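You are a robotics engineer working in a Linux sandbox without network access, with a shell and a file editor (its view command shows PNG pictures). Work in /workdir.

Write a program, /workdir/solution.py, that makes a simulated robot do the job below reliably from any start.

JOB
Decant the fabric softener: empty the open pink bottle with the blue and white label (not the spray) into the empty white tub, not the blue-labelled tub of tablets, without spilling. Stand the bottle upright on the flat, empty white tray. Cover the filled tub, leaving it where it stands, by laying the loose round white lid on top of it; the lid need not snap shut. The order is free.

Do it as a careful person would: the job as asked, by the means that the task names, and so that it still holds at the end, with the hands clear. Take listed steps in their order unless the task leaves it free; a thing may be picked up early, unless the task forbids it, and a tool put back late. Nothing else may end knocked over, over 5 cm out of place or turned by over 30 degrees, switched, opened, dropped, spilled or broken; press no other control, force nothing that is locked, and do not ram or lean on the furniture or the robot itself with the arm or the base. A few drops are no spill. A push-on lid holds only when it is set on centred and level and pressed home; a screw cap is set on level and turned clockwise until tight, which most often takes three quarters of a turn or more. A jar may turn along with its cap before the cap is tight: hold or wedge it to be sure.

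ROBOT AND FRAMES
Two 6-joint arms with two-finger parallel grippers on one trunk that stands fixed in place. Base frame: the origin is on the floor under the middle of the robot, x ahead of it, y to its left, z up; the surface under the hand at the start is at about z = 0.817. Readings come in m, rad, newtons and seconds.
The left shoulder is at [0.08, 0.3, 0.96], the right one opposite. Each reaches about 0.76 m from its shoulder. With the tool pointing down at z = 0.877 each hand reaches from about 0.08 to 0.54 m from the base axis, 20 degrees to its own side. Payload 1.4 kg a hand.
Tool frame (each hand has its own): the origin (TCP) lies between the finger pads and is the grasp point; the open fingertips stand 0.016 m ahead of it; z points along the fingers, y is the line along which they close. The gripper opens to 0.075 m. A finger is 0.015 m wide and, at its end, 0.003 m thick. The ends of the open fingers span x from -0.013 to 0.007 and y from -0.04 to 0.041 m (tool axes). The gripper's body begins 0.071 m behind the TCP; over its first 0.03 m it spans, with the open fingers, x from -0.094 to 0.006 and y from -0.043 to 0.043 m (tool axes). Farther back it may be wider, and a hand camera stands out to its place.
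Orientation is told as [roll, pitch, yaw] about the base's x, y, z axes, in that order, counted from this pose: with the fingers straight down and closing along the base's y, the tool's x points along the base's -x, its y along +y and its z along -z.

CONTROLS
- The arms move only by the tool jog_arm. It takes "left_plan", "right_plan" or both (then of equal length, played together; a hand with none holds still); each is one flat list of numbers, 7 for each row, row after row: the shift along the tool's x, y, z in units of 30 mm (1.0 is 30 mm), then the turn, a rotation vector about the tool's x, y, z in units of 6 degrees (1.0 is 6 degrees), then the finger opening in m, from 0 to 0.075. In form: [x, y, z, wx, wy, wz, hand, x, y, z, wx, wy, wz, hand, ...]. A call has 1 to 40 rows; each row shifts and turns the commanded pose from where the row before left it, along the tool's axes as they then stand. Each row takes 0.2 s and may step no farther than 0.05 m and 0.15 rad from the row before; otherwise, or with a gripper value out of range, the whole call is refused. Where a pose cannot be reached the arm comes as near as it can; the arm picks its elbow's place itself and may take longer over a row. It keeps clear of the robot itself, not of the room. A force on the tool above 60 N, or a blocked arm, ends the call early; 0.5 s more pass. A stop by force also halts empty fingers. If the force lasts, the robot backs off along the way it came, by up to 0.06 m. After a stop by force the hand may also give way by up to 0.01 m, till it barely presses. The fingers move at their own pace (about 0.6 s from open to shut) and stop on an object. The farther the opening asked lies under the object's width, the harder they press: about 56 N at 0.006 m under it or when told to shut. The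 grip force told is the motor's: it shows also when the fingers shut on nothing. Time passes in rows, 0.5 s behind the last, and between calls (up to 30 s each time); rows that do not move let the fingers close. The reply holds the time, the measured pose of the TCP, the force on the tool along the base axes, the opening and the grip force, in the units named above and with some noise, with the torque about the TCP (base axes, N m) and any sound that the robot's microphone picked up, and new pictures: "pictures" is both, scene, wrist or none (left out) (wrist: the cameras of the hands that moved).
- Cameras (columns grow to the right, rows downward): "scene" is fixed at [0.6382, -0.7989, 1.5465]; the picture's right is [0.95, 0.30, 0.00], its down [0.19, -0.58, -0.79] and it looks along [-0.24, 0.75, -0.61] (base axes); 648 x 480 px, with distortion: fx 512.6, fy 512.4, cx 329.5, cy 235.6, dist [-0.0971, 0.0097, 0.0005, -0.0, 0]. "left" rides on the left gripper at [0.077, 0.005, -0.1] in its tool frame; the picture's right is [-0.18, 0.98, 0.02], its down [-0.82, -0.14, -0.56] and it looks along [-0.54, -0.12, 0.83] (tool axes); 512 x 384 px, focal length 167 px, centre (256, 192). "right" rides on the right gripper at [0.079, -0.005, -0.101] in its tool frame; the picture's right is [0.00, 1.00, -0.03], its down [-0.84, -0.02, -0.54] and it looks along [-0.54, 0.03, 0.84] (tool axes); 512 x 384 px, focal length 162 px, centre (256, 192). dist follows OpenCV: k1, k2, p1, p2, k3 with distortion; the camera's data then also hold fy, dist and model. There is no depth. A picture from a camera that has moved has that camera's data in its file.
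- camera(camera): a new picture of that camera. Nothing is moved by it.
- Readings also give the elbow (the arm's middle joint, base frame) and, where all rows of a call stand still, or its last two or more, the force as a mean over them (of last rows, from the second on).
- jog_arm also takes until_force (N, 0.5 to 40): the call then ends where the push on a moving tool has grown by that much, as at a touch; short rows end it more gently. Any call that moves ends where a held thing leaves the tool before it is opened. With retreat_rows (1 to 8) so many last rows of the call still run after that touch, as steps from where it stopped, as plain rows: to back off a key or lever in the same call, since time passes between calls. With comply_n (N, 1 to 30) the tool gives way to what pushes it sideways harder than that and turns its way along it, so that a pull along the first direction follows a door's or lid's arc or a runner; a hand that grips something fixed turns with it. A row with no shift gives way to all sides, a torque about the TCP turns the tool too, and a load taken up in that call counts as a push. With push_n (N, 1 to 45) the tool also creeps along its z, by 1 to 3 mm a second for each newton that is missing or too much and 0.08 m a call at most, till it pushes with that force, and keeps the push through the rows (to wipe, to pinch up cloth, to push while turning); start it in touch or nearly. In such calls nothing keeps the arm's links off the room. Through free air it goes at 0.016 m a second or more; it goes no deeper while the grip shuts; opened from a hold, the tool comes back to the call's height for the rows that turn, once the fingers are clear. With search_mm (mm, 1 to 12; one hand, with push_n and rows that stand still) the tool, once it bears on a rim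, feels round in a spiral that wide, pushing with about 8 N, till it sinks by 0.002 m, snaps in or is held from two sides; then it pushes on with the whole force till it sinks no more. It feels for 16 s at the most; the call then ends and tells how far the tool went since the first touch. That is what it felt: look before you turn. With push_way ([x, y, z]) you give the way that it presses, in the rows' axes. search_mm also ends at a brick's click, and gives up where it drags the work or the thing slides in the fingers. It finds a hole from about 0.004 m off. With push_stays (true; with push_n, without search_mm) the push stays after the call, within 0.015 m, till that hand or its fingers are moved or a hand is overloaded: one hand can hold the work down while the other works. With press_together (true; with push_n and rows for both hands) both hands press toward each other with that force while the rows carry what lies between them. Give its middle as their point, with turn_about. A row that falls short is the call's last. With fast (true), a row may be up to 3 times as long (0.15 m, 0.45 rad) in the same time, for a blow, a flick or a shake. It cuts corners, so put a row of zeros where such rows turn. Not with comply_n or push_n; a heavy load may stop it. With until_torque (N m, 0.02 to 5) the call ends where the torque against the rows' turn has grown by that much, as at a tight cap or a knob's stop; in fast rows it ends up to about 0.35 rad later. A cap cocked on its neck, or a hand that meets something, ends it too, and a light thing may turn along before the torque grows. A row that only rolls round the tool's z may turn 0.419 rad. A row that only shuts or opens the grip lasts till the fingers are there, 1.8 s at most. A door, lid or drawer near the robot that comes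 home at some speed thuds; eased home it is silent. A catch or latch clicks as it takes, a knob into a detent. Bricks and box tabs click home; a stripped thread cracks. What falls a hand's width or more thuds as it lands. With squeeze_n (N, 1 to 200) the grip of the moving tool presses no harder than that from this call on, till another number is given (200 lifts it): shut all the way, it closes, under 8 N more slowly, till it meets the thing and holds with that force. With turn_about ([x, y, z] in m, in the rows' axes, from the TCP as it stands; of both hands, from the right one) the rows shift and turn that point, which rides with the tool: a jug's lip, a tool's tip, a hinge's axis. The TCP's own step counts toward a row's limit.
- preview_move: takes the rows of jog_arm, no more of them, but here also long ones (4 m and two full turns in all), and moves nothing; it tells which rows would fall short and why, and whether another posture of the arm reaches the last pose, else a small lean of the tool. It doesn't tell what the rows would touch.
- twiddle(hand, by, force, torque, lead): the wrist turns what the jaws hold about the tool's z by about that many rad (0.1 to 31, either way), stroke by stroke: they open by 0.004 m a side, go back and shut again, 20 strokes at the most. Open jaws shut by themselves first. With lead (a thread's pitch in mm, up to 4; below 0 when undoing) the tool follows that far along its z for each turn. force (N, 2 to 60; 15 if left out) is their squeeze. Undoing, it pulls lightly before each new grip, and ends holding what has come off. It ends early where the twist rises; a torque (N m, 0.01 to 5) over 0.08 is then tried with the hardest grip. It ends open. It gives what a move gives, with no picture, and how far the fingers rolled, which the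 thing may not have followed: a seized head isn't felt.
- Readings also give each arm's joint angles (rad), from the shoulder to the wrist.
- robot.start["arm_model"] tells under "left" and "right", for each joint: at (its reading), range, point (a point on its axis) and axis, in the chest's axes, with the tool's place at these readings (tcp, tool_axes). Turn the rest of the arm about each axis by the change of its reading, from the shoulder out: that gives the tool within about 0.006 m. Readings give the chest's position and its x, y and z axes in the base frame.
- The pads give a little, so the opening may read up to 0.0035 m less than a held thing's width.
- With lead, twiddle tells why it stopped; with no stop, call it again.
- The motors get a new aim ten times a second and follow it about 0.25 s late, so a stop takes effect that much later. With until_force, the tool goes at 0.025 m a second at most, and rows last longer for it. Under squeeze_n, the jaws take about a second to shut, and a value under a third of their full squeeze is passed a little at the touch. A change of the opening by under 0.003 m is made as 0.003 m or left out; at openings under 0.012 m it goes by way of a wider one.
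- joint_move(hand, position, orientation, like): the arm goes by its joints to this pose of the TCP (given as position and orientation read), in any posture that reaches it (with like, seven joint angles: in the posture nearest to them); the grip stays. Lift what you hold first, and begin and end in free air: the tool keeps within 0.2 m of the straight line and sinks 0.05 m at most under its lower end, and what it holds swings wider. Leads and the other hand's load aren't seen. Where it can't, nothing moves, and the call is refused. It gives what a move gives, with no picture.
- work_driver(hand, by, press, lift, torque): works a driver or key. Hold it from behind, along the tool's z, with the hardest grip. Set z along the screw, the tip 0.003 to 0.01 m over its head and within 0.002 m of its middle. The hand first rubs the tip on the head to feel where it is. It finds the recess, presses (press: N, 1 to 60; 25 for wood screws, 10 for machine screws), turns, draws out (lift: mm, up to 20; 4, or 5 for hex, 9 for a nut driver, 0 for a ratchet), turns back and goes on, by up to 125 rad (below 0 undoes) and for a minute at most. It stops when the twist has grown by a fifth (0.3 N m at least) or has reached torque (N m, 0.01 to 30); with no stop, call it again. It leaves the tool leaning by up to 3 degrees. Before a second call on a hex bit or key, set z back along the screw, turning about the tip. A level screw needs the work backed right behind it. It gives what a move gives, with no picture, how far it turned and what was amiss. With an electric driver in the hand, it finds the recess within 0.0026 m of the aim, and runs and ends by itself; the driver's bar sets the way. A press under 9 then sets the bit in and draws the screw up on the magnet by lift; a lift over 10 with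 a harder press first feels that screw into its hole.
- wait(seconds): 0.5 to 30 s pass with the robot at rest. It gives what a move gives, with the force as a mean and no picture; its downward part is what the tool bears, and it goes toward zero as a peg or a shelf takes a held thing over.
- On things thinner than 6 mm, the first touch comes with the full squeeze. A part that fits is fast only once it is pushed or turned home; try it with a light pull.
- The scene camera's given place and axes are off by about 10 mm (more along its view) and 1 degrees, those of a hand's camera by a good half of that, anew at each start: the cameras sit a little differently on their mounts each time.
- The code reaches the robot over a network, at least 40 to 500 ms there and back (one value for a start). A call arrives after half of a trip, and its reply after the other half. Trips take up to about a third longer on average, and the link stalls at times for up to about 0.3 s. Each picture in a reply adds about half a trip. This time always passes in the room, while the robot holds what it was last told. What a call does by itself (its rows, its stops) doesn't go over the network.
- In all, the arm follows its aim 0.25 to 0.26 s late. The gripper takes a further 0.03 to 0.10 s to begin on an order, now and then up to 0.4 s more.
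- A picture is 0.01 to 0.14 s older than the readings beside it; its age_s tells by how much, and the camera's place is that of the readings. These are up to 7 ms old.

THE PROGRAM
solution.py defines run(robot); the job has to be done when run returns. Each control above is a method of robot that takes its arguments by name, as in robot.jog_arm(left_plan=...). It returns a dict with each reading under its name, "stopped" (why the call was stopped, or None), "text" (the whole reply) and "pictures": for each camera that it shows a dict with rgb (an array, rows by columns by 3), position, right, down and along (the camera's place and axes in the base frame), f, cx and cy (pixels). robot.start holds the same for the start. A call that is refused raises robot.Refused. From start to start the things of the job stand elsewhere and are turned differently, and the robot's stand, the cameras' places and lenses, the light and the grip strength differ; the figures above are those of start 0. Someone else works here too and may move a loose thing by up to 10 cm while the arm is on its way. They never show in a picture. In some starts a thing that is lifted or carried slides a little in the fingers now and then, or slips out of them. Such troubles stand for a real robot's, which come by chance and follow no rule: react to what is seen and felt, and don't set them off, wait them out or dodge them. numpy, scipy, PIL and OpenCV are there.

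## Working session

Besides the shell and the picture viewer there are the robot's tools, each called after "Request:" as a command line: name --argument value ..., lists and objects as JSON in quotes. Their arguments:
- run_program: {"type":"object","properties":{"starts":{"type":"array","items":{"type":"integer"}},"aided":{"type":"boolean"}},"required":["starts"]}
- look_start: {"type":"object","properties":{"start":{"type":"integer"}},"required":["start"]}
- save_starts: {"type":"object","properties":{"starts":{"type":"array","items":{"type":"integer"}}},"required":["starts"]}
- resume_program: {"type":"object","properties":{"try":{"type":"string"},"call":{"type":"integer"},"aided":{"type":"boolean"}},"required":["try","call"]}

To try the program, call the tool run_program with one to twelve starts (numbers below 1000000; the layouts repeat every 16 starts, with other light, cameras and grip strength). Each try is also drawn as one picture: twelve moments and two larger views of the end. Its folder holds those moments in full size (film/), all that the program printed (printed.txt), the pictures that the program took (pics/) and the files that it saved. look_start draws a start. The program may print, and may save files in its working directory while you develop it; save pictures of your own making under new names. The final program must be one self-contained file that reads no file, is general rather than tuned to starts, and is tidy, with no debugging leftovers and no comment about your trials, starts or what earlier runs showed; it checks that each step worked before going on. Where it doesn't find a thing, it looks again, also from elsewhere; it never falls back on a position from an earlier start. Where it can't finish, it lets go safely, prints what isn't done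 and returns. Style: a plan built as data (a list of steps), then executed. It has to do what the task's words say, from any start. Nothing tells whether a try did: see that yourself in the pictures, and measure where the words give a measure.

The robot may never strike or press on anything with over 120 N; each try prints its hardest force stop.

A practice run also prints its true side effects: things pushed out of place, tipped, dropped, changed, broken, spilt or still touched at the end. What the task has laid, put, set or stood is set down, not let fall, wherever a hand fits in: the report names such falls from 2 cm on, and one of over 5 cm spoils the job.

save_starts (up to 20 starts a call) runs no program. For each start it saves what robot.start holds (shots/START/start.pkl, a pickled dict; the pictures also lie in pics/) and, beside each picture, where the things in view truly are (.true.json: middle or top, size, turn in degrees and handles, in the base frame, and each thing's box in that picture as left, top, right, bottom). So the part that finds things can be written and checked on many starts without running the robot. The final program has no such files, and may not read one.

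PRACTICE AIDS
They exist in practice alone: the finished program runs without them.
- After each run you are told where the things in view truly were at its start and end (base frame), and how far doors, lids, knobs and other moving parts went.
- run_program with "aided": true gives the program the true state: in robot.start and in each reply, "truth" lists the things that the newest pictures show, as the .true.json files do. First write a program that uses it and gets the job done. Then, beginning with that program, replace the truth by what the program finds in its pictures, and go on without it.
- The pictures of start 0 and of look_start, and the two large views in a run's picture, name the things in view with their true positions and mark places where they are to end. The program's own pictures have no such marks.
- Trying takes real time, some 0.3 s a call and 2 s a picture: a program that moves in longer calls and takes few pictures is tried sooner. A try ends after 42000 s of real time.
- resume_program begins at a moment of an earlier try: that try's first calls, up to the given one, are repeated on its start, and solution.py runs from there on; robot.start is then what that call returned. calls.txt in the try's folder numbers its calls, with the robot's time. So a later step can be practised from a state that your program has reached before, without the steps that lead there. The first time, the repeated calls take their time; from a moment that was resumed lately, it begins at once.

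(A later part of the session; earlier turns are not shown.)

Request:
run_program --starts '[128,129,138,139]' --aided true

```text
start 128: the program ran to its end; ended at 519 s after 384 calls; force stops 0; side effects: paste tub was pushed out of place; paste tub hangs over the edge; picture: runs/017_start128/film.png
truly, at the start (base frame, m): pink softener bottle middle [0.628, 0.057, 0.911], turned 9.0 degrees; soap paste tub middle [0.509, -0.071, 0.866], turned 144.0 degrees; enamel soap tray middle [0.615, 0.24, 0.825], turned 156.0 degrees; lid middle [0.465, -0.332, 0.822], turned 175.0 degrees; scrub brush middle [0.701, -0.168, 0.836], turned -150.0 degrees; jaw of peg tray one middle [0.774, 0.192, 0.826], turned to -0.0 degrees (shut 0.0, open 17.0); red clothes peg middle [0.783, 0.188, 0.826], turned -98.0 degrees; jaw of peg tray two middle [0.766, 0.101, 0.826], turned to -0.0 degrees (shut 0.0, open 17.0); jaw of peg tray three middle [0.804, 0.189, 0.826], turned to -0.0 degrees (shut 0.0, open 17.0); beige clothes peg middle [0.776, 0.099, 0.826], turned -93.0 degrees; green clothes peg middle [0.813, 0.186, 0.826], turned -95.0 degrees; tablet drawer middle [0.698, 0.516, 0.646], slid to 0.0 (shut 0.0, open 0.368); wad of soap ends middle [0.762, -0.559, 0.839], turned -95.0 degrees
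truly, at the end (base frame, m): pink softener bottle middle [0.616, 0.239, 0.915], turned 36.0 degrees; soap paste tub middle [0.461, -0.101, 0.866], turned 147.0 degrees; enamel soap tray middle [0.615, 0.24, 0.825], turned 156.0 degrees; lid middle [0.465, -0.098, 0.917], turned -141.0 degrees
truly, parts that move: jaw of peg tray one turns from 0 (shut) to 17 (open) degrees: -0 at the start, -0 to -0 on the way, -0 at the end; jaw of peg tray two turns from 0 (shut) to 17 (open) degrees: -0 at the start, -0 to -0 on the way, -0 at the end; jaw of peg tray three turns from 0 (shut) to 17 (open) degrees: -0 at the start, -0 to -0 on the way, -0 at the end; tablet drawer slides from 0 (shut) to 368 (open) mm: 0 at the start, 0 to 0 on the way, 0 at the end; jaw of peg tray four turns from 0 (shut) to 17 (open) degrees: -0 at the start, -0 to -0 on the way, -0 at the end; jaw of peg tray six turns from 0 (shut) to 17 (open) degrees: -0 at the start, -0 to -0 on the way, -0 at the end; jaw of peg tray five turns from 0 (shut) to 17 (open) degrees: -0 at the start, -0 to -0 on the way, -0 at the end; jaw of peg tray seven turns from 0 (shut) to 17 (open) degrees: -0 at the start, -0 to -0 on the way, -0 at the end
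Setback: the bottle has been moved
Setback: the tub has been moved
Setback: the tray has been moved
Setback: the lid has been moved
Setback: the tub has been moved
Not done: lay the lid on the tub; centre the lid; bring the hands clear

start 129: the program ran to its end; ended at 1136 s after 820 calls; force stops 0; side effects: none; picture: runs/017_start129/film.png
truly, at the start (base frame, m): pink softener bottle middle [0.556, 0.148, 0.904], turned 100.0 degrees; soap paste tub middle [0.628, -0.097, 0.859], turned -146.0 degrees; enamel soap tray middle [0.648, 0.295, 0.818], turned 155.0 degrees; lid middle [0.516, -0.284, 0.815], turned 177.0 degrees; jaw of peg tray one middle [0.812, 0.247, 0.819], turned to -0.0 degrees (shut 0.0, open 17.0); red clothes peg middle [0.82, 0.244, 0.819], turned -97.0 degrees; jaw of peg tray two middle [0.806, 0.157, 0.819], turned to -0.0 degrees (shut 0.0, open 17.0); scrub brush middle [0.823, -0.18, 0.829], turned -89.0 degrees; beige clothes peg middle [0.815, 0.154, 0.819], turned -91.0 degrees
truly, at the end (base frame, m): pink softener bottle middle [0.65, 0.294, 0.908], turned 135.0 degrees; soap paste tub middle [0.635, -0.093, 0.859], turned -147.0 degrees; enamel soap tray middle [0.648, 0.295, 0.818], turned 155.0 degrees; lid middle [0.64, -0.087, 0.911], turned -159.0 degrees
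truly, parts that move: jaw of peg tray one turns from 0 (shut) to 17 (open) degrees: -0 at the start, -0 to -0 on the way, -0 at the end; jaw of peg tray two turns from 0 (shut) to 17 (open) degrees: -0 at the start, -0 to -0 on the way, -0 at the end; jaw of peg tray four turns from 0 (shut) to 17 (open) degrees: -0 at the start, -0 to -0 on the way, -0 at the end; jaw of peg tray three turns from 0 (shut) to 17 (open) degrees: -0 at the start, -0 to -0 on the way, -0 at the end; jaw of peg tray six turns from 0 (shut) to 17 (open) degrees: -0 at the start, -0 to -0 on the way, -0 at the end; jaw of peg tray eight turns from 0 (shut) to 17 (open) degrees: -0 at the start, -0 to -0 on the way, -0 at the end; jaw of peg tray five turns from 0 (shut) to 17 (open) degrees: -0 at the start, -0 to -0 on the way, -0 at the end; jaw of peg tray seven turns from 0 (shut) to 17 (open) degrees: -0 at the start, -0 to -0 on the way, -0 at the end
Setback: the left arm stopped short (stopped in row 6 (left hand): the held thing left the tool; the commanded pose is now the measured one)
Setback: the left arm stopped short (stopped in row 6 (left hand): the held thing left the tool; the commanded pose is now the measured one)
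Setback: the bottle has slid in the fingers
Setback: the bottle has slid in the fingers
Setback: the lid has been moved
Setback: the lid has been moved
Not done: centre the lid; bring the hands clear

start 138: the program ran to its end; ended at 297 s after 216 calls; force stops 0; side effects: none; picture: runs/017_start138/film.png
truly, at the start (base frame, m): pink softener bottle middle [0.702, -0.044, 0.917], turned -87.0 degrees; soap paste tub middle [0.589, -0.207, 0.872], turned -170.0 degrees; enamel soap tray middle [0.659, 0.175, 0.831], turned -11.0 degrees; lid middle [0.494, -0.386, 0.828], turned 174.0 degrees; scrub brush middle [0.771, -0.307, 0.842], turned -72.0 degrees; tablet drawer middle [0.741, 0.458, 0.652], slid to 0.0 (shut 0.0, open 0.368)
truly, at the end (base frame, m): pink softener bottle middle [0.623, 0.162, 0.921], turned -69.0 degrees; soap paste tub middle [0.589, -0.207, 0.872], turned -170.0 degrees; enamel soap tray middle [0.659, 0.175, 0.831], turned -11.0 degrees; lid middle [0.503, -0.383, 0.828], turned 175.0 degrees
truly, parts that move: tablet drawer slides from 0 (shut) to 368 (open) mm: 0 at the start, 0 to 0 on the way, 0 at the end; jaw of peg tray one turns from 0 (shut) to 17 (open) degrees: -0 at the start, -0 to -0 on the way, -0 at the end; jaw of peg tray two turns from 0 (shut) to 17 (open) degrees: -0 at the start, -0 to -0 on the way, -0 at the end; jaw of peg tray four turns from 0 (shut) to 17 (open) degrees: -0 at the start, -0 to -0 on the way, -0 at the end; jaw of peg tray six turns from 0 (shut) to 17 (open) degrees: -0 at the start, -0 to -0 on the way, -0 at the end; jaw of peg tray eight turns from 0 (shut) to 17 (open) degrees: -0 at the start, -0 to -0 on the way, -0 at the end; jaw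 of peg tray three turns from 0 (shut) to 17 (open) degrees: -0 at the start, -0 to -0 on the way, -0 at the end; jaw of peg tray five turns from 0 (shut) to 17 (open) degrees: -0 at the start, -0 to -0 on the way, -0 at the end
Setback: the lid has slid in the fingers
Setback: FAULT
Setback: FAULT
Not done: lay the lid on the tub; centre the lid; bring the hands clear

start 139: the program ran to its end; ended at 118 s after 74 calls; force stops 0; side effects: none; picture: runs/017_start139/film.png
truly, at the start (base frame, m): pink softener bottle middle [0.703, 0.053, 0.923], turned -71.0 degrees; soap paste tub middle [0.596, -0.123, 0.877], turned -9.0 degrees; enamel soap tray middle [0.591, 0.259, 0.837], turned -116.0 degrees; lid middle [0.517, -0.278, 0.833], turned 178.0 degrees; jaw of peg tray one middle [0.799, 0.261, 0.838], turned to -0.0 degrees (shut 0.0, open 17.0); red clothes peg middle [0.809, 0.258, 0.838], turned -95.0 degrees; jaw of peg tray two middle [0.796, 0.17, 0.838], turned to -0.0 degrees (shut 0.0, open 17.0); beige clothes peg middle [0.806, 0.168, 0.838], turned -90.0 degrees; jaw of peg tray three middle [0.829, 0.26, 0.838], turned to -0.0 degrees (shut 0.0, open 17.0); green clothes peg middle [0.839, 0.257, 0.838], turned -92.0 degrees
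truly, at the end (base frame, m): pink softener bottle middle [0.707, 0.05, 0.923], turned -70.0 degrees; soap paste tub middle [0.596, -0.123, 0.877], turned -9.0 degrees; enamel soap tray middle [0.591, 0.259, 0.837], turned -116.0 degrees; lid middle [0.517, -0.278, 0.833], turned 178.0 degrees
truly, parts that move: jaw of peg tray one turns from 0 (shut) to 17 (open) degrees: -0 at the start, -0 to -0 on the way, -0 at the end; jaw of peg tray two turns from 0 (shut) to 17 (open) degrees: -0 at the start, -0 to -0 on the way, -0 at the end; jaw of peg tray three turns from 0 (shut) to 17 (open) degrees: -0 at the start, -0 to -0 on the way, -0 at the end; jaw of peg tray four turns from 0 (shut) to 17 (open) degrees: -0 at the start, -0 to -0 on the way, -0 at the end; jaw of peg tray six turns from 0 (shut) to 17 (open) degrees: -0 at the start, -0 to -0 on the way, -0 at the end; jaw of peg tray eight turns from 0 (shut) to 17 (open) degrees: -0 at the start, -0 to -0 on the way, -0 at the end
Setback: FAULT
Setback: FAULT
Setback: FAULT
Not done: empty the bottle into the tub; stand the bottle on the tray; get at the lid's edge; take up the lid; lay the lid on the tub; centre the lid; bring the hands clear
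```

```bash
cd /workdir && ls src dev runs | head -150 && wc -l src/*
```

```text
dev:
build.sh
cal_f.py
cal_s.py
e1.py
e2.py
e3.py
e4.py
ed.py
fault.py
kin.py
lay.py
lib.py
man.py
mk.sh
mkviews.py
mock.py
mont.py
rd.py
replay.py
rig.py
s1.py
sh.py
spy.py
sq.py
t1.py
t10.py
t11.py
t12.py
t13.py
t14.py
t15.py
t16.py
t17.py
t18.py
t19.py
t2.py
t20.py
t21.py
t3.py
t4.py
t5.py
t6.py
t7.py
t8.py
t9.py
viz.py

runs:
002_start0
003_start0
004_start0
005_start0
007_start1
007_start10
007_start11
007_start14
007_start2
007_start3
007_start4
007_start5
007_start6
007_start7
007_start8
007_start9
008_start0
009_start0
010_start1
010_start10
010_start13
010_start2
010_start23
010_start3
011_start10
011_start11
011_start23
011_start4
011_start5
011_start6
011_start8
011_start9
012_start100
012_start101
012_start102
012_start103
012_start104
012_start105
012_start106
012_start107
012_start108
012_start109
012_start110
012_start111
014_start100
014_start103
014_start109
014_start111
015_start112
015_start116
015_start117
015_start118
015_start119
016_start113
016_start120
016_start121
016_start122
016_start123
016_start124
016_start125
016_start126
017_start128
017_start129
017_start138
017_start139

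src:
a_head.py
b_arm.py
c_shapes.py
d_view.py
e_find.py
f_belief.py
g_motion.py
h_bench.py
i_moves.py
j_bottle.py
k_lid.py
l_plan.py
  109 src/a_head.py
   88 src/b_arm.py
  140 src/c_shapes.py
  189 src/d_view.py
   96 src/e_find.py
   39 src/f_belief.py
  141 src/g_motion.py
  238 src/h_bench.py
  175 src/i_moves.py
  222 src/j_bottle.py
  170 src/k_lid.py
  104 src/l_plan.py
 1711 total
```

```bash
cd /workdir && cat src/k_lid.py src/l_plan.py
```

```text
# ---------------------------------------------------------------- steps: the lid

LID_SQUEEZE, LID_PRESS, LID_OPENING = 22, 4.0, 0.036
LID_LEAN, LID_BEYOND = 8 * DEG, 0.004
LEAST_OVERHANG, GOOD_OVERHANG = 0.018, 0.028


def slide_lid(bench, shift):
    """Slide the lid on what it lies on, with the shut fingertips pressed lightly on its middle."""
    top, plans = bench.place(LID) + (LID.height - 0.002) * UP, []
    swerve, pitch = options(np.arange(-30, 31, 10) * DEG, np.arange(35, 76, 5) * DEG)
    for arm in bench.arms:
        axes = tool_axes(arm.azimuth(top) + swerve, pitch)
        poses = Pose(top - axes @ FINGER_TIP, axes)
        best = choose(bench, arm, stack(poses, poses.shifted(0.03 * UP), poses.shifted(shift)),
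                      np.abs(swerve) - pitch, skin(hand_parts(0.0)), [LID], -0.002)
        plans += [(best[1], arm, poses[best[0]])] if best else []
    if not plans:
        raise Setback("no hand reaches the top of the lid")
    _, arm, pose = min(plans, key=lambda plan: plan[0])
    rest(bench, bench.other(arm))
    travel(bench, arm, pose.shifted(0.03 * UP))
    confirm(bench, LID, [bench.look(arm), bench.look()], 0.012)
    arm.fingers(0.0, squeeze_n=LID_SQUEEZE)
    arm.move(pose, 0.008)
    arm.bear(-LID_PRESS)
    goal = Pose([*(pose.place + shift)[:2], arm.tool().place[2]], pose.axes)
    arm.move(goal, 0.006)
    arm.settle(goal, 0.003, 2, FINGER_TIP)
    arm.bear(0.0)
    arm.move(arm.tool().shifted(0.04 * UP), 0.012)


def overhang(bench):
    return LID.radius - bench.inset(bench.place(LID))


def lid_on_counter(bench):
    return LID in bench.standing and bench.standing[LID].place[2] < TUB.height / 2


def draw_lid_out(bench):
    """Look at the lid from close by and, if no finger would get under it, draw it over the counter's edge."""
    for slides_left in (2, 1, 0):
        if not lid_on_counter(bench):
            return
        arm = bench.nearer_arm(LID)
        rest(bench, bench.other(arm))
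        view = look_over(bench, arm, bench.place(LID), 0.0, 0.13)
        confirm(bench, LID, [view, bench.look()], 0.03)
        if overhang(bench) > 0:
            bench.find_edge([view])
        if lid_at_hand(bench) or not slides_left:
            return
        slide_lid(bench, (overhang(bench) - GOOD_OVERHANG) * bench.room[:, 0])


def lid_at_hand(bench):
    return not lid_on_counter(bench) or overhang(bench) > LEAST_OVERHANG


def plan_pinch(bench, arm):
    """A pose with one finger over and one under the lid's overhanging edge, or None."""
    swerve, pitch, roll = options(np.arange(-39, 40, 3) * DEG, np.arange(4, 31, 2) * DEG, (-np.pi / 2, np.pi / 2))
    inward = bench.room[:, 0]
    edge = bench.place(LID) - LID.radius * inward + LID.height / 2 * UP
    edge += min(0.002, -0.022 - bench.inset(edge)) * inward
    poses = Pose(np.tile(edge, (len(roll), 1)), tool_axes(bearing(inward) + swerve, pitch, roll))
    best = choose(bench, arm, stack(poses, poses.shifted(-0.04 * inward + 0.04 * UP), poses.shifted(-0.03 * inward)),
                  9 * pitch + np.abs(swerve) + (roll * arm.side > 0), skin(hand_parts(LID_OPENING)), [LID], 0.0)
    return best and poses[best[0]]


def take_lid(bench):
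    """Pinch the lid where it overhangs the counter and lift it."""
    if not lid_on_counter(bench):
        return
    arm = bench.nearer_arm(LID)
    lid, pose, inward = bench.place(LID), plan_pinch(bench, arm), bench.room[:, 0]
    if not pose:
        raise Setback("no hand gets at the lid's edge")
    arm.asked = LID_OPENING
    travel(bench, arm, pose.shifted(-0.04 * inward + 0.04 * UP))
    confirm(bench, LID, [bench.look(arm), bench.look()], 0.008)
    pose = pose.shifted(bench.place(LID) - lid)
    for goal in (pose.shifted(-0.03 * inward), pose):
        arm.move(goal, 0.012)
        arm.settle(goal)
    grasp(bench, arm, LID, LID_SQUEEZE)
    hold = arm.first_hold
    pinched = turn_onto(hold.axes[:, 2], [0, np.sign(hold.axes[1, 2]), 0])
    arm.first_hold = Pose(pinched @ hold.place * [1, 0, 1], pinched @ hold.axes) @ Pose(-LID.height / 2 * UP)
    arm.move(pose.shifted(CARRY_HEIGHT * UP), 0.012)
    see_grip(bench, arm, bench.look_all())


def lid_lifted(bench):
    return not lid_on_counter(bench)


def laying_poses(arm, middle, ways):
    """Tool poses that hold the lid there, leaning down away from the fingers toward each of these headings."""
    spin = ways - bearing(-arm.hold().inverse().place)
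    axes = turn(LID_LEAN * np.cross(UP, heading(ways))) @ turn(np.multiply.outer(spin, UP))
    return Pose(middle + LID_BEYOND * heading(ways), axes) @ arm.hold().inverse()


def release_lid(bench, arm, way, height):
    """Open the fingers a little and draw the lower one out from under the lid."""
    arm.fingers(0.015)
    let_go(bench, arm, height)
    arm.move(arm.tool().shifted(0.005 * UP - 0.05 * heading(way)), 0.005)


def lay_lid(bench):
    """Hook the lid over the tub's far rim and let it down, while the other hand's camera watches."""
    arm = bench.holder(LID)
    if not arm:
        return

    def tools(ways):
        return laying_poses(arm, bench.place(TUB) + (TUB.height * bench.size(TUB) + 0.003) * UP, ways)

    watcher = bench.other(arm)
    confirm(bench, TUB, [look_over(bench, watcher, bench.place(TUB), 0.17, 0.22), bench.look()], 0.03)
    ways = arm.azimuth(bench.place(TUB)) + np.arange(-90, 91, 5) * DEG
    poses = stack(tools(ways), tools(ways).shifted(0.04 * UP), tools(ways).shifted(-0.05 * heading(ways)))
    best = choose(bench, arm, poses, -arm.room(poses).min(1), skin(hand_parts(0.02)), [TUB], beside=watcher)
    if not best:
        raise Setback("the tub is out of reach of the hand that holds the lid")
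    way = ways[best[0]]
    travel(bench, arm, tools(way).shifted(0.04 * UP))
    for rise in (0.014, 0.0):
        views = [bench.look(watcher), bench.look(), bench.look(arm)]
        see_grip(bench, arm, views)
        confirm(bench, TUB, views, 0.015)
        pose = tools(way).shifted(rise * UP)
        arm.move(pose, 0.008)
        arm.settle(pose, 1.5 * MM, 5, arm.hold().place)
    arm.settle(pose.shifted(-1.4 * LID_BEYOND * heading(way)), 1.5 * MM, 3, arm.hold().place)
    release_lid(bench, arm, way, TUB.height - 0.003)
    rest(bench, arm)


def lid_on_tub(bench):
    """The lid is seen on the tub, and no softener shows."""
    views = bench.look_all()
    found = not bench.holder(LID) and bench.locate(LID, views) and not lid_on_counter(bench)
    return found and max(map(bench.pink_in_tub, views)) < 0.1


def centre_lid(bench):
    """Where the lid lies off centre, or with one side up on the tub's rim, slide it home."""
    arm = bench.nearer_arm(TUB)
    for slides_left in (2, 1, 0):
        rest(bench, bench.other(arm))
        views = [look_over(bench, arm, bench.place(TUB), 0.1, 0.22), bench.look()]
        confirm(bench, LID, views)
        bench.locate(TUB, views)
        lean = bench.lean(LID, views[0])
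        if lid_on_counter(bench) or not slides_left or (lid_centred(bench) and np.linalg.norm(lean) < 3 * DEG):
            return
        offset = (bench.place(LID) - bench.place(TUB)) * [1, 1, 0]
        slide_lid(bench, -0.007 * unit(lean) if lid_centred(bench) else -offset)


def lid_centred(bench):
    return gap(bench.place(LID), bench.place(TUB)) < 0.01


# ---------------------------------------------------------------- steps: getting clear

def put_down(bench, arm):
    """Put what a hand holds back where it was taken from, or the bottle on a nearer free place."""
    if arm.held is LID:
        way = bearing(bench.room[:, 0])
        pose = laying_poses(arm, arm.taken_from + 0.008 * UP, way)
        travel(bench, arm, pose.shifted(0.04 * UP))
        arm.move(pose, 0.008)
        arm.settle(pose)
        release_lid(bench, arm, way, 0.0)
    elif gap(bench.place(BOTTLE), arm.taken_from) < 0.025:
        foot = np.append(bench.place(BOTTLE)[:2], arm.taken_from[2])
        set_bottle_down(bench, arm, foot, bearing(arm.tool().axes[:, 2]))
    else:
        park_bottle(bench, arm, arm, False)


def secure_loads(bench):
    """Feel and see what the hands still hold, and put down what they hold badly."""
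    bench.wait(0.5)
    for arm in bench.arms:
        if arm.held:
            feel_grip(bench, arm)
            weigh(arm)
            if not (bench.check_hold(arm, bench.look_all()) and holds_well(arm)):
                put_down(bench, arm)


def empty_hands(bench):
    for arm in bench.arms:
        if arm.held:
            put_down(bench, arm)


def withdraw(bench):
    """Draw the empty hands straight back from whatever they are close to."""
    for arm in bench.arms:
        if not arm.held:
            arm.weight = 0.0
            if bench.clearance(arm.tool().apply(bulk(arm))) < 0.025:
                arm.move(arm.tool().shifted(-STAND_OFF * arm.tool().axes[:, 2]), 0.012)
            arm.asked = WIDE_OPEN


def clear_hands(bench):
    for arm in bench.arms:
        if not arm.held:
            rest(bench, arm)
            arm.fingers(WIDE_OPEN)


def hands_clear(bench):
    return all(not arm.held and bench.clearance(arm.tool().apply(bulk(arm))) > 0.05 for arm in bench.arms)


# ---------------------------------------------------------------- the plan

Step = namedtuple("Step", "aim action check again_from")

PLAN = [
    Step("set up the hands' cameras", prepare_cameras, cameras_ready, prepare_cameras),
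    Step("find the bottle, the tub, the lid and the tray", survey, all_found, survey),
    Step("take up the bottle", take_bottle, ready_to_pour, take_bottle),
    Step("empty the bottle into the tub", pour, bottle_emptied, take_bottle),
    Step("stand the bottle on the tray", stand_bottle, bottle_on_tray, stand_bottle),
    Step("get at the lid's edge", draw_lid_out, lid_at_hand, draw_lid_out),
    Step("take up the lid", take_lid, lid_lifted, draw_lid_out),
    Step("lay the lid on the tub", lay_lid, lid_on_tub, draw_lid_out),
    Step("centre the lid", centre_lid, lid_centred, draw_lid_out),
    Step("bring the hands clear", clear_hands, hands_clear, clear_hands),
]
RECOVERY = [secure_loads, withdraw, survey]
LAST_RESORT = [secure_loads, empty_hands, withdraw, clear_hands]
MOST_SETBACKS = 9


def attempt(bench, action, check=None):
    """Do an action; tell whether it went through and passed its check."""
    try:
        action(bench)
        return not check or check(bench)
    except (Setback, bench.robot.Refused) as setback:
        print("Setback:", setback)
        return False


def run(robot):
    bench, index, setbacks = Bench(robot), 0, Counter()
    while index < len(PLAN):
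        step = PLAN[index]
        if attempt(bench, step.action, step.check):
            index += 1
            continue
        setbacks[step] += 1
        giving_up = setbacks[step] > MOST_SETBACKS
        if all_found(bench):
            for action in LAST_RESORT if giving_up else RECOVERY:
                attempt(bench, action)
        if giving_up:
            print("Not done:", "; ".join(step.aim for step in PLAN[index:]))
            return
        index = [earlier.action for earlier in PLAN].index(step.again_from)
    print("Done.")
```

```bash
cd /workdir && cat src/a_head.py src/b_arm.py src/c_shapes.py
```

```text
"""Decant the fabric softener, stand the bottle on the tray and cover the tub.

Things are found by fitting their outlines to the pictures.  The straight lines
of the room tell how each camera, and so each hand, is truly turned.  The job is
a list of steps, each with an action and a check (see PLAN at the end).
"""
from collections import Counter, namedtuple
from itertools import product

import cv2
import numpy as np
from scipy.spatial.transform import Rotation

DEG = np.pi / 180
MM = 0.001
UP = np.array([0.0, 0.0, 1.0])


class Setback(Exception):
    """A step went wrong in a way that another attempt may mend."""


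# ---------------------------------------------------------------- geometry

def unit(v):
    v = np.asarray(v, float)
    return v / np.maximum(np.linalg.norm(v, axis=-1, keepdims=True), 1e-12)


def turn(vector):
    """Rotation matrices of rotation vectors."""
    vector = np.array(vector, float)
    return Rotation.from_rotvec(vector.reshape(-1, 3)).as_matrix().reshape(vector.shape + (3,))


def turn_vector(matrix):
    return Rotation.from_matrix(matrix).as_rotvec()


def turn_onto(a, b):
    """The smallest rotation that takes direction a to direction b."""
    axis = np.cross(a, b)
    return turn(unit(axis) * np.arctan2(np.linalg.norm(axis), np.dot(a, b)))


def heading(angle):
    angle = np.asarray(angle, float)
    return np.stack([np.cos(angle), np.sin(angle), 0 * angle], -1)


def bearing(v):
    return np.arctan2(v[..., 1], v[..., 0])


def gap(a, b):
    """Level distance between two points."""
    return float(np.hypot(a[0] - b[0], a[1] - b[1]))


def dot(a, b):
    return (a * b).sum(-1)


def tool_axes(azimuth, pitch, roll=0.0):
    """Axes of a tool that points along azimuth, pitch below level, rolled about its z."""
    angles = np.stack(np.broadcast_arrays(azimuth, pitch + np.pi / 2, roll), -1)
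    return Rotation.from_euler("ZYZ", angles).as_matrix()


class Pose:
    """A place and axes; both may carry leading dimensions to hold many poses."""

    def __init__(self, place, axes=None):
        self.place = np.array(place, float)
        self.axes = np.eye(3) if axes is None else np.array(axes, float)

    def __matmul__(self, other):
        return Pose(self.place + (self.axes @ other.place[..., None])[..., 0], self.axes @ other.axes)

    def __getitem__(self, index):
        return Pose(self.place[index], self.axes[index])

    def inverse(self):
        back = np.swapaxes(self.axes, -1, -2)
        return Pose(-(back @ self.place[..., None])[..., 0], back)

    def apply(self, points):
        return np.asarray(points, float) @ np.swapaxes(self.axes, -1, -2) + self.place[..., None, :]

    def shifted(self, shift):
        return Pose(self.place + shift, self.axes)

    def tilt(self):
        return np.arccos(np.clip(self.axes[..., 2, 2], -1, 1))

    def line_to(self, other, step=0.01, swing=3 * DEG):
        """Poses along the straight way to another pose, that one included."""
        vector = turn_vector(other.axes @ self.axes.T)
        shift = other.place - self.place
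        count = int(max(np.linalg.norm(shift) / step, np.linalg.norm(vector) / swing)) + 1
        part = np.arange(1, count + 1)[:, None] / count
        return Pose(self.place + part * shift, turn(part * vector) @ self.axes)


def stack(*poses):
    """Rows of poses from equally long lists of them."""
    return Pose(np.stack([pose.place for pose in poses], 1), np.stack([pose.axes for pose in poses], 1))


# ---------------------------------------------------------------- the arm's build

UPPER_ARM, FOREARM, WRIST_LINK, HAND_LENGTH, HAND_OFFSET, ELBOW_BEND = 0.264, 0.2522, 0.074, 0.1663, 0.044, 0.2403
JOINT_LOW = np.array([-2.58, -1.53, 0.42, -1.535, 0.22, -2.059])
JOINT_HIGH = np.array([3.01, 2.05, 3.05, 1.535, 2.92, 2.059])
WIDE_OPEN = 0.075


def arm_root(side):
    return np.array([0.06, 0.3 * side, 0.96])


def solve_joints(side, tool):
    """The six joint angles that give a tool pose; out of reach, the elbow passes its limit."""
    x, z = tool.axes[..., 0], tool.axes[..., 2]
    wrist = tool.place - HAND_LENGTH * z - HAND_OFFSET * x - arm_root(side)
    azimuth = bearing(wrist)
    out = heading(azimuth)
    droop = np.arctan2(dot(z, out), z[..., 2]) % (2 * np.pi)
    veer = np.arcsin(np.clip(dot(z, heading(azimuth + np.pi / 2)), -1, 1))
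    a, b = dot(wrist, out) - 0.02 - WRIST_LINK * np.sin(droop), wrist[..., 2] - WRIST_LINK * np.cos(droop)
    cosine = (a * a + b * b - UPPER_ARM ** 2 - FOREARM ** 2) / (2 * UPPER_ARM * FOREARM)
    fold = np.arccos(np.clip(cosine, -1, 1))
    shoulder = np.arctan2(a, b) - np.arctan2(FOREARM * np.sin(fold), UPPER_ARM + FOREARM * np.cos(fold))
    elbow = fold + ELBOW_BEND - np.maximum(cosine - 1, 0)
    unrolled = np.cos(droop)[..., None] * out - np.sin(droop)[..., None] * UP
    roll = np.arctan2(dot(np.cross(unrolled, x), z), dot(unrolled, x))
    return np.stack([-side * azimuth, shoulder, elbow, droop - shoulder - elbow,
                     np.pi / 2 + side * veer, -side * roll], -1)


def joint_room(joints):
    """How far the joint nearest to its limit is from it."""
    return np.minimum(joints - JOINT_LOW, JOINT_HIGH - joints).min(-1)


def arm_chain(side, joints):
    """The places of shoulder, elbow, forearm root and both wrist joints, and the tool's pose."""
    swing, shoulder, elbow, bend, veer, roll = np.moveaxis(np.asarray(joints, float), -1, 0)[..., None]
    out, sideways = heading(-side * swing[..., 0]), heading(np.pi / 2 - side * swing[..., 0])

    def along(angle):
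        return np.sin(angle) * out + np.cos(angle) * UP

    droop, veer = shoulder + elbow + bend, side * (veer - np.pi / 2)
    first = arm_root(side) + 0.02 * out
    second = first + UPPER_ARM * along(shoulder)
    third = second + FOREARM * along(shoulder + elbow - ELBOW_BEND)
    wrist = third + WRIST_LINK * along(droop)
    z = np.cos(veer) * along(droop) + np.sin(veer) * sideways
    x = (turn(-side * roll * z) @ along(droop + np.pi / 2)[..., None])[..., 0]
    tool = Pose(wrist + HAND_LENGTH * z + HAND_OFFSET * x, np.stack([x, np.cross(z, x), z], -1))
    return (first, second, third - 0.245 * along(shoulder + elbow), third, wrist), tool


def box(*spans):
    return np.array(list(product(*spans)), float)


BALL = unit(np.delete(box(*3 * [(-1, 0, 1)]), 13, 0))


def rod(a, b, radius):
    return np.concatenate([np.add(a, radius * BALL), np.add(b, radius * BALL)])


def arm_parts(side, joints):
    """Convex clouds of points round the arm's links."""
    chain = arm_chain(side, joints)[0]
    return [rod(a, b, 0.045) for a, b in zip(chain, chain[1:])]


def hand_parts(opening):
    """Convex clouds of points, in the tool's frame: two fingers, body, motor, camera."""
    finger = np.concatenate([box((-0.005, 0.006), (0, 0.003), (0.016,)), box((-0.025, 0.006), (0, 0.008), (-0.01,)),
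                             box((-0.075, 0.006), (0,), (-0.062,)), box((-0.02, 0.006), (0.027,), (-0.06,))])
    fingers = [(finger + [0, opening / 2, 0]) * [1, side, 1] for side in (-1, 1)]
    return fingers + [box((-0.094, 0.006), (-0.043, 0.043), (-0.095, -0.066)),
                      rod((-0.044, 0, -0.11), (-0.044, 0, -0.18), 0.034),
                      rod((0.088, 0, -0.115), (0.02, 0, -0.15), 0.018)]


def skin(parts):
    """Points spread through convex clouds, for telling how near they come to something."""
    points = np.concatenate(parts + [(part[:, None] + part).reshape(-1, 3) / 2 for part in parts if len(part) < 20])
    return points[np.unique(np.round(points / 0.01), axis=0, return_index=True)[1]]


# ---------------------------------------------------------------- shapes

# How red, green and blue change across an edge, going outward or upward.
ANY = (0.0, 0.0, 0.0)
LIGHTER = (0.33, 0.33, 0.33)
PINKER = (1.0, -1.0, 0.0)
PALER = (-1.0, 1.0, 0.0)
GREENER = (-0.2, 0.6, -1.0)

# Colours, as tests on the logarithms of red, green and blue, less the counter's, that all reach 1 on that colour.
PINK = ((2.5, -2.5, 0.0), (0.0, -8.0, 8.0))
BLUE = ((-2.0, 0.0, 2.0), (0.0, -3.0, 3.0))
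GREEN = ((0.0, 6.0, -6.0), (-25.0, 25.0, 0.0), (0.0, -2.5, 0.0))

Outline = namedtuple("Outline", "points along across change")


def join(outlines):
    return Outline(*(np.concatenate(parts) for parts in zip(*outlines)))


def stroke(a, b, across, change, count):
    """Outline samples along a straight edge."""
    a, b = np.array(a, float), np.array(b, float)
    part = (np.arange(count)[:, None] + 0.5) / count
    return Outline(a + part * (b - a), *(np.tile(v, (count, 1)) for v in ((b - a) / count, across, change)))


class Round:
    """A thing that is round about its z, with the origin under its foot.

    walls: (height, radius, height, radius, change) of the flanks that show in outline.
    rings: (height, radius, change, kind) of its level edges; kind is "foot", "band" or "rim".
    tints: (height, colour) of the coloured zones that tell it from other things.
    play: how much it may have shifted (mm) and turned (degrees) in the fingers between two looks.
    slides: the larger shifts by which it may have slipped in the fingers.
    """
    yaws = (0.0,)

    def __init__(self, name, profile, walls, rings, tints=(), play=(0,) * 6, slides=()):
        self.name, self.walls, self.rings, self.tints, self.slides = name, walls, rings, tints, slides
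        self.play = np.array(play) * np.repeat([MM, DEG], 3)
        self.heights, self.radii = np.array(profile).T
        self.height, self.radius = self.heights[-1], self.radii.max()
        spokes = heading(np.arange(16) * np.pi / 8)
        levels = np.union1d(self.heights, np.arange(0, self.height, 0.02))
        self.cloud = np.concatenate([spokes * np.interp(h, self.heights, self.radii) + h * UP for h in levels])

    def outline(self, eye):
        """The edges that show from the eye, which is given in the thing's own frame."""
        far, toward = max(np.hypot(eye[0], eye[1]), 1e-6), bearing(eye)
        parts = []
        for h0, r0, h1, r1, change in self.walls:
            cosine = (r0 + (r1 - r0) / (h1 - h0) * (eye[2] - h0)) / far
            if abs(cosine) < 0.95:
                for out in heading(toward + np.array([-1, 1]) * np.arccos(cosine)):
                    parts.append(stroke(r0 * out + h0 * UP, r1 * out + h1 * UP, out, change,
                                        max(3, int((h1 - h0) / 0.004))))
        for h, r, change, kind in self.rings:
            count = int(2 * np.pi * r / 0.005)
            out = heading(toward + np.arange(count) * 2 * np.pi / count)
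            whole = (kind == "rim" and eye[2] > h) or (kind == "foot" and eye[2] < h)
            if not whole:
                out = out[out @ eye > r + 0.08 * far]
            across = np.tile(UP, (len(out), 1)) if kind == "band" else out + (UP if kind == "rim" else -UP)
            if whole:
                across = out
            parts.append(Outline(r * out + h * UP, np.cross(UP, out) * 0.005, across, np.tile(change, (len(out), 1))))
        return join(parts)

    def distance(self, points):
        """About how far points, in the thing's frame, lie outside it."""
        out = np.hypot(points[..., 0], points[..., 1]) - np.interp(points[..., 2], self.heights, self.radii)
        return outside(out, points[..., 2] - self.height)


class Tray:
    """A shallow oblong dish with rounded corners, with the origin under its middle."""
    name = "tray"
    half = np.array([0.085, 0.070])
    corner, height, floor, radius = 0.016, 0.015, 0.003, 0.10
    yaws, tints = np.arange(0, 180, 5) * DEG, ()

    def __init__(self):
        self.cloud = np.array([[x * self.half[0], y * self.half[1], h]
                               for x, y, h in product((-1, 1), (-1, 1), (0, self.height))])

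    def outline(self, eye):
        parts = []
        for k, out in enumerate(heading(np.arange(4) * np.pi / 2)):
            middle = out * (self.half[k % 2] - 0.001) + self.height * UP
            side = np.cross(UP, out) * (self.half[1 - k % 2] - self.corner)
            parts.append(stroke(middle - side, middle + side, out, ANY, 22))
        return join(parts)

    def distance(self, points):
        return outside((np.abs(points[..., :2]) - self.half).max(-1), points[..., 2] - self.height)


def outside(a, b):
    """Signed distance from a square corner, given the distances beyond its two faces."""
    return np.hypot(np.maximum(a, 0), np.maximum(b, 0)) + np.minimum(np.maximum(a, b), 0)


BOTTLE = Round("bottle", [(0, 0.0335), (0.116, 0.0335), (0.160, 0.016), (0.188, 0.016)],
               [(0.008, 0.0335, 0.036, 0.0335, PALER), (0.042, 0.034, 0.112, 0.034, ANY),
                (0.124, 0.0295, 0.160, 0.0147, PALER), (0.178, 0.0143, 0.186, 0.0143, PALER)],
               [(0.003, 0.0318, PALER, "foot"), (0.039, 0.034, PALER, "band"), (0.0567, 0.034, LIGHTER, "band"),
                (0.1144, 0.034, PINKER, "band"), (0.188, 0.0143, PALER, "rim")],
               [(0.022, PINK), (0.048, BLUE), (0.128, PINK), (0.150, PINK)],
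               play=(4, 4, 3, 2, 2, 0), slides=np.outer(np.arange(1, 6), -0.02 * UP))
TUB = Round("tub", [(0, 0.054), (0.097, 0.061)],
            [(0.005, 0.054, 0.090, 0.060, ANY)],
            [(0.0062, 0.054, GREENER, "band"), (0.0235, 0.0553, LIGHTER, "band"), (0.0975, 0.0594, ANY, "rim")],
            [(0.015, GREEN)])
LID = Round("lid", [(0, 0.065), (0.009, 0.065)],
            [(0.002, 0.064, 0.007, 0.064, ANY)],
            [(0.0, 0.0638, ANY, "foot"), (0.0083, 0.0635, ANY, "rim")],
            play=(2.5, 2.5, 2.5, 2, 2, 0), slides=0.018 * heading(np.arange(6) * np.pi / 3))
TRAY = Tray()
THINGS = (BOTTLE, TUB, LID, TRAY)

# The outline of a finger as its camera sees it: x, y beyond the pad, z in the tool's frame.
FINGER_TIP = MM * np.array((6.2, 0.7, 14.8))
FINGER_INNER = MM * np.array([(3.4, 0.1, 15.9), (-5.2, 0.1, 15.8), (-10.2, 0.0, 10.1), (-18.0, 0.0, 1.2),
                              (-27.0, 0.6, -9.0), (-35.8, 1.2, -18.6), (-43.9, 1.8, -27.2)])
FINGER_OUTER = MM * np.array([(5.9, 2.3, 15.3), (6.0, 3.0, 13.1), (6.1, 5.7, -2.8), (6.4, 7.2, -12.2),
                              (6.7, 11.8, -24.0), (6.8, 16.3, -35.1), (6.9, 20.1, -44.2)])


def finger_outline(opening):
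    parts = []
    for side, (line, out) in product((-1, 1), ((FINGER_INNER, -1), (FINGER_OUTER, 1))):
        line = (line + [0, opening / 2, 0]) * [1, side, 1]
        parts += [stroke(a, b, (0, side * out, 0), LIGHTER, 5) for a, b in zip(line, line[1:])]
        tip = (FINGER_TIP + [0, opening / 2, 0]) * [1, side, 1]
        parts += 3 * [stroke(tip - [0, 0.002, 0], tip + [0, 0.002, 0], (1, 0, 1), LIGHTER, 1)]
    return join(parts)
```

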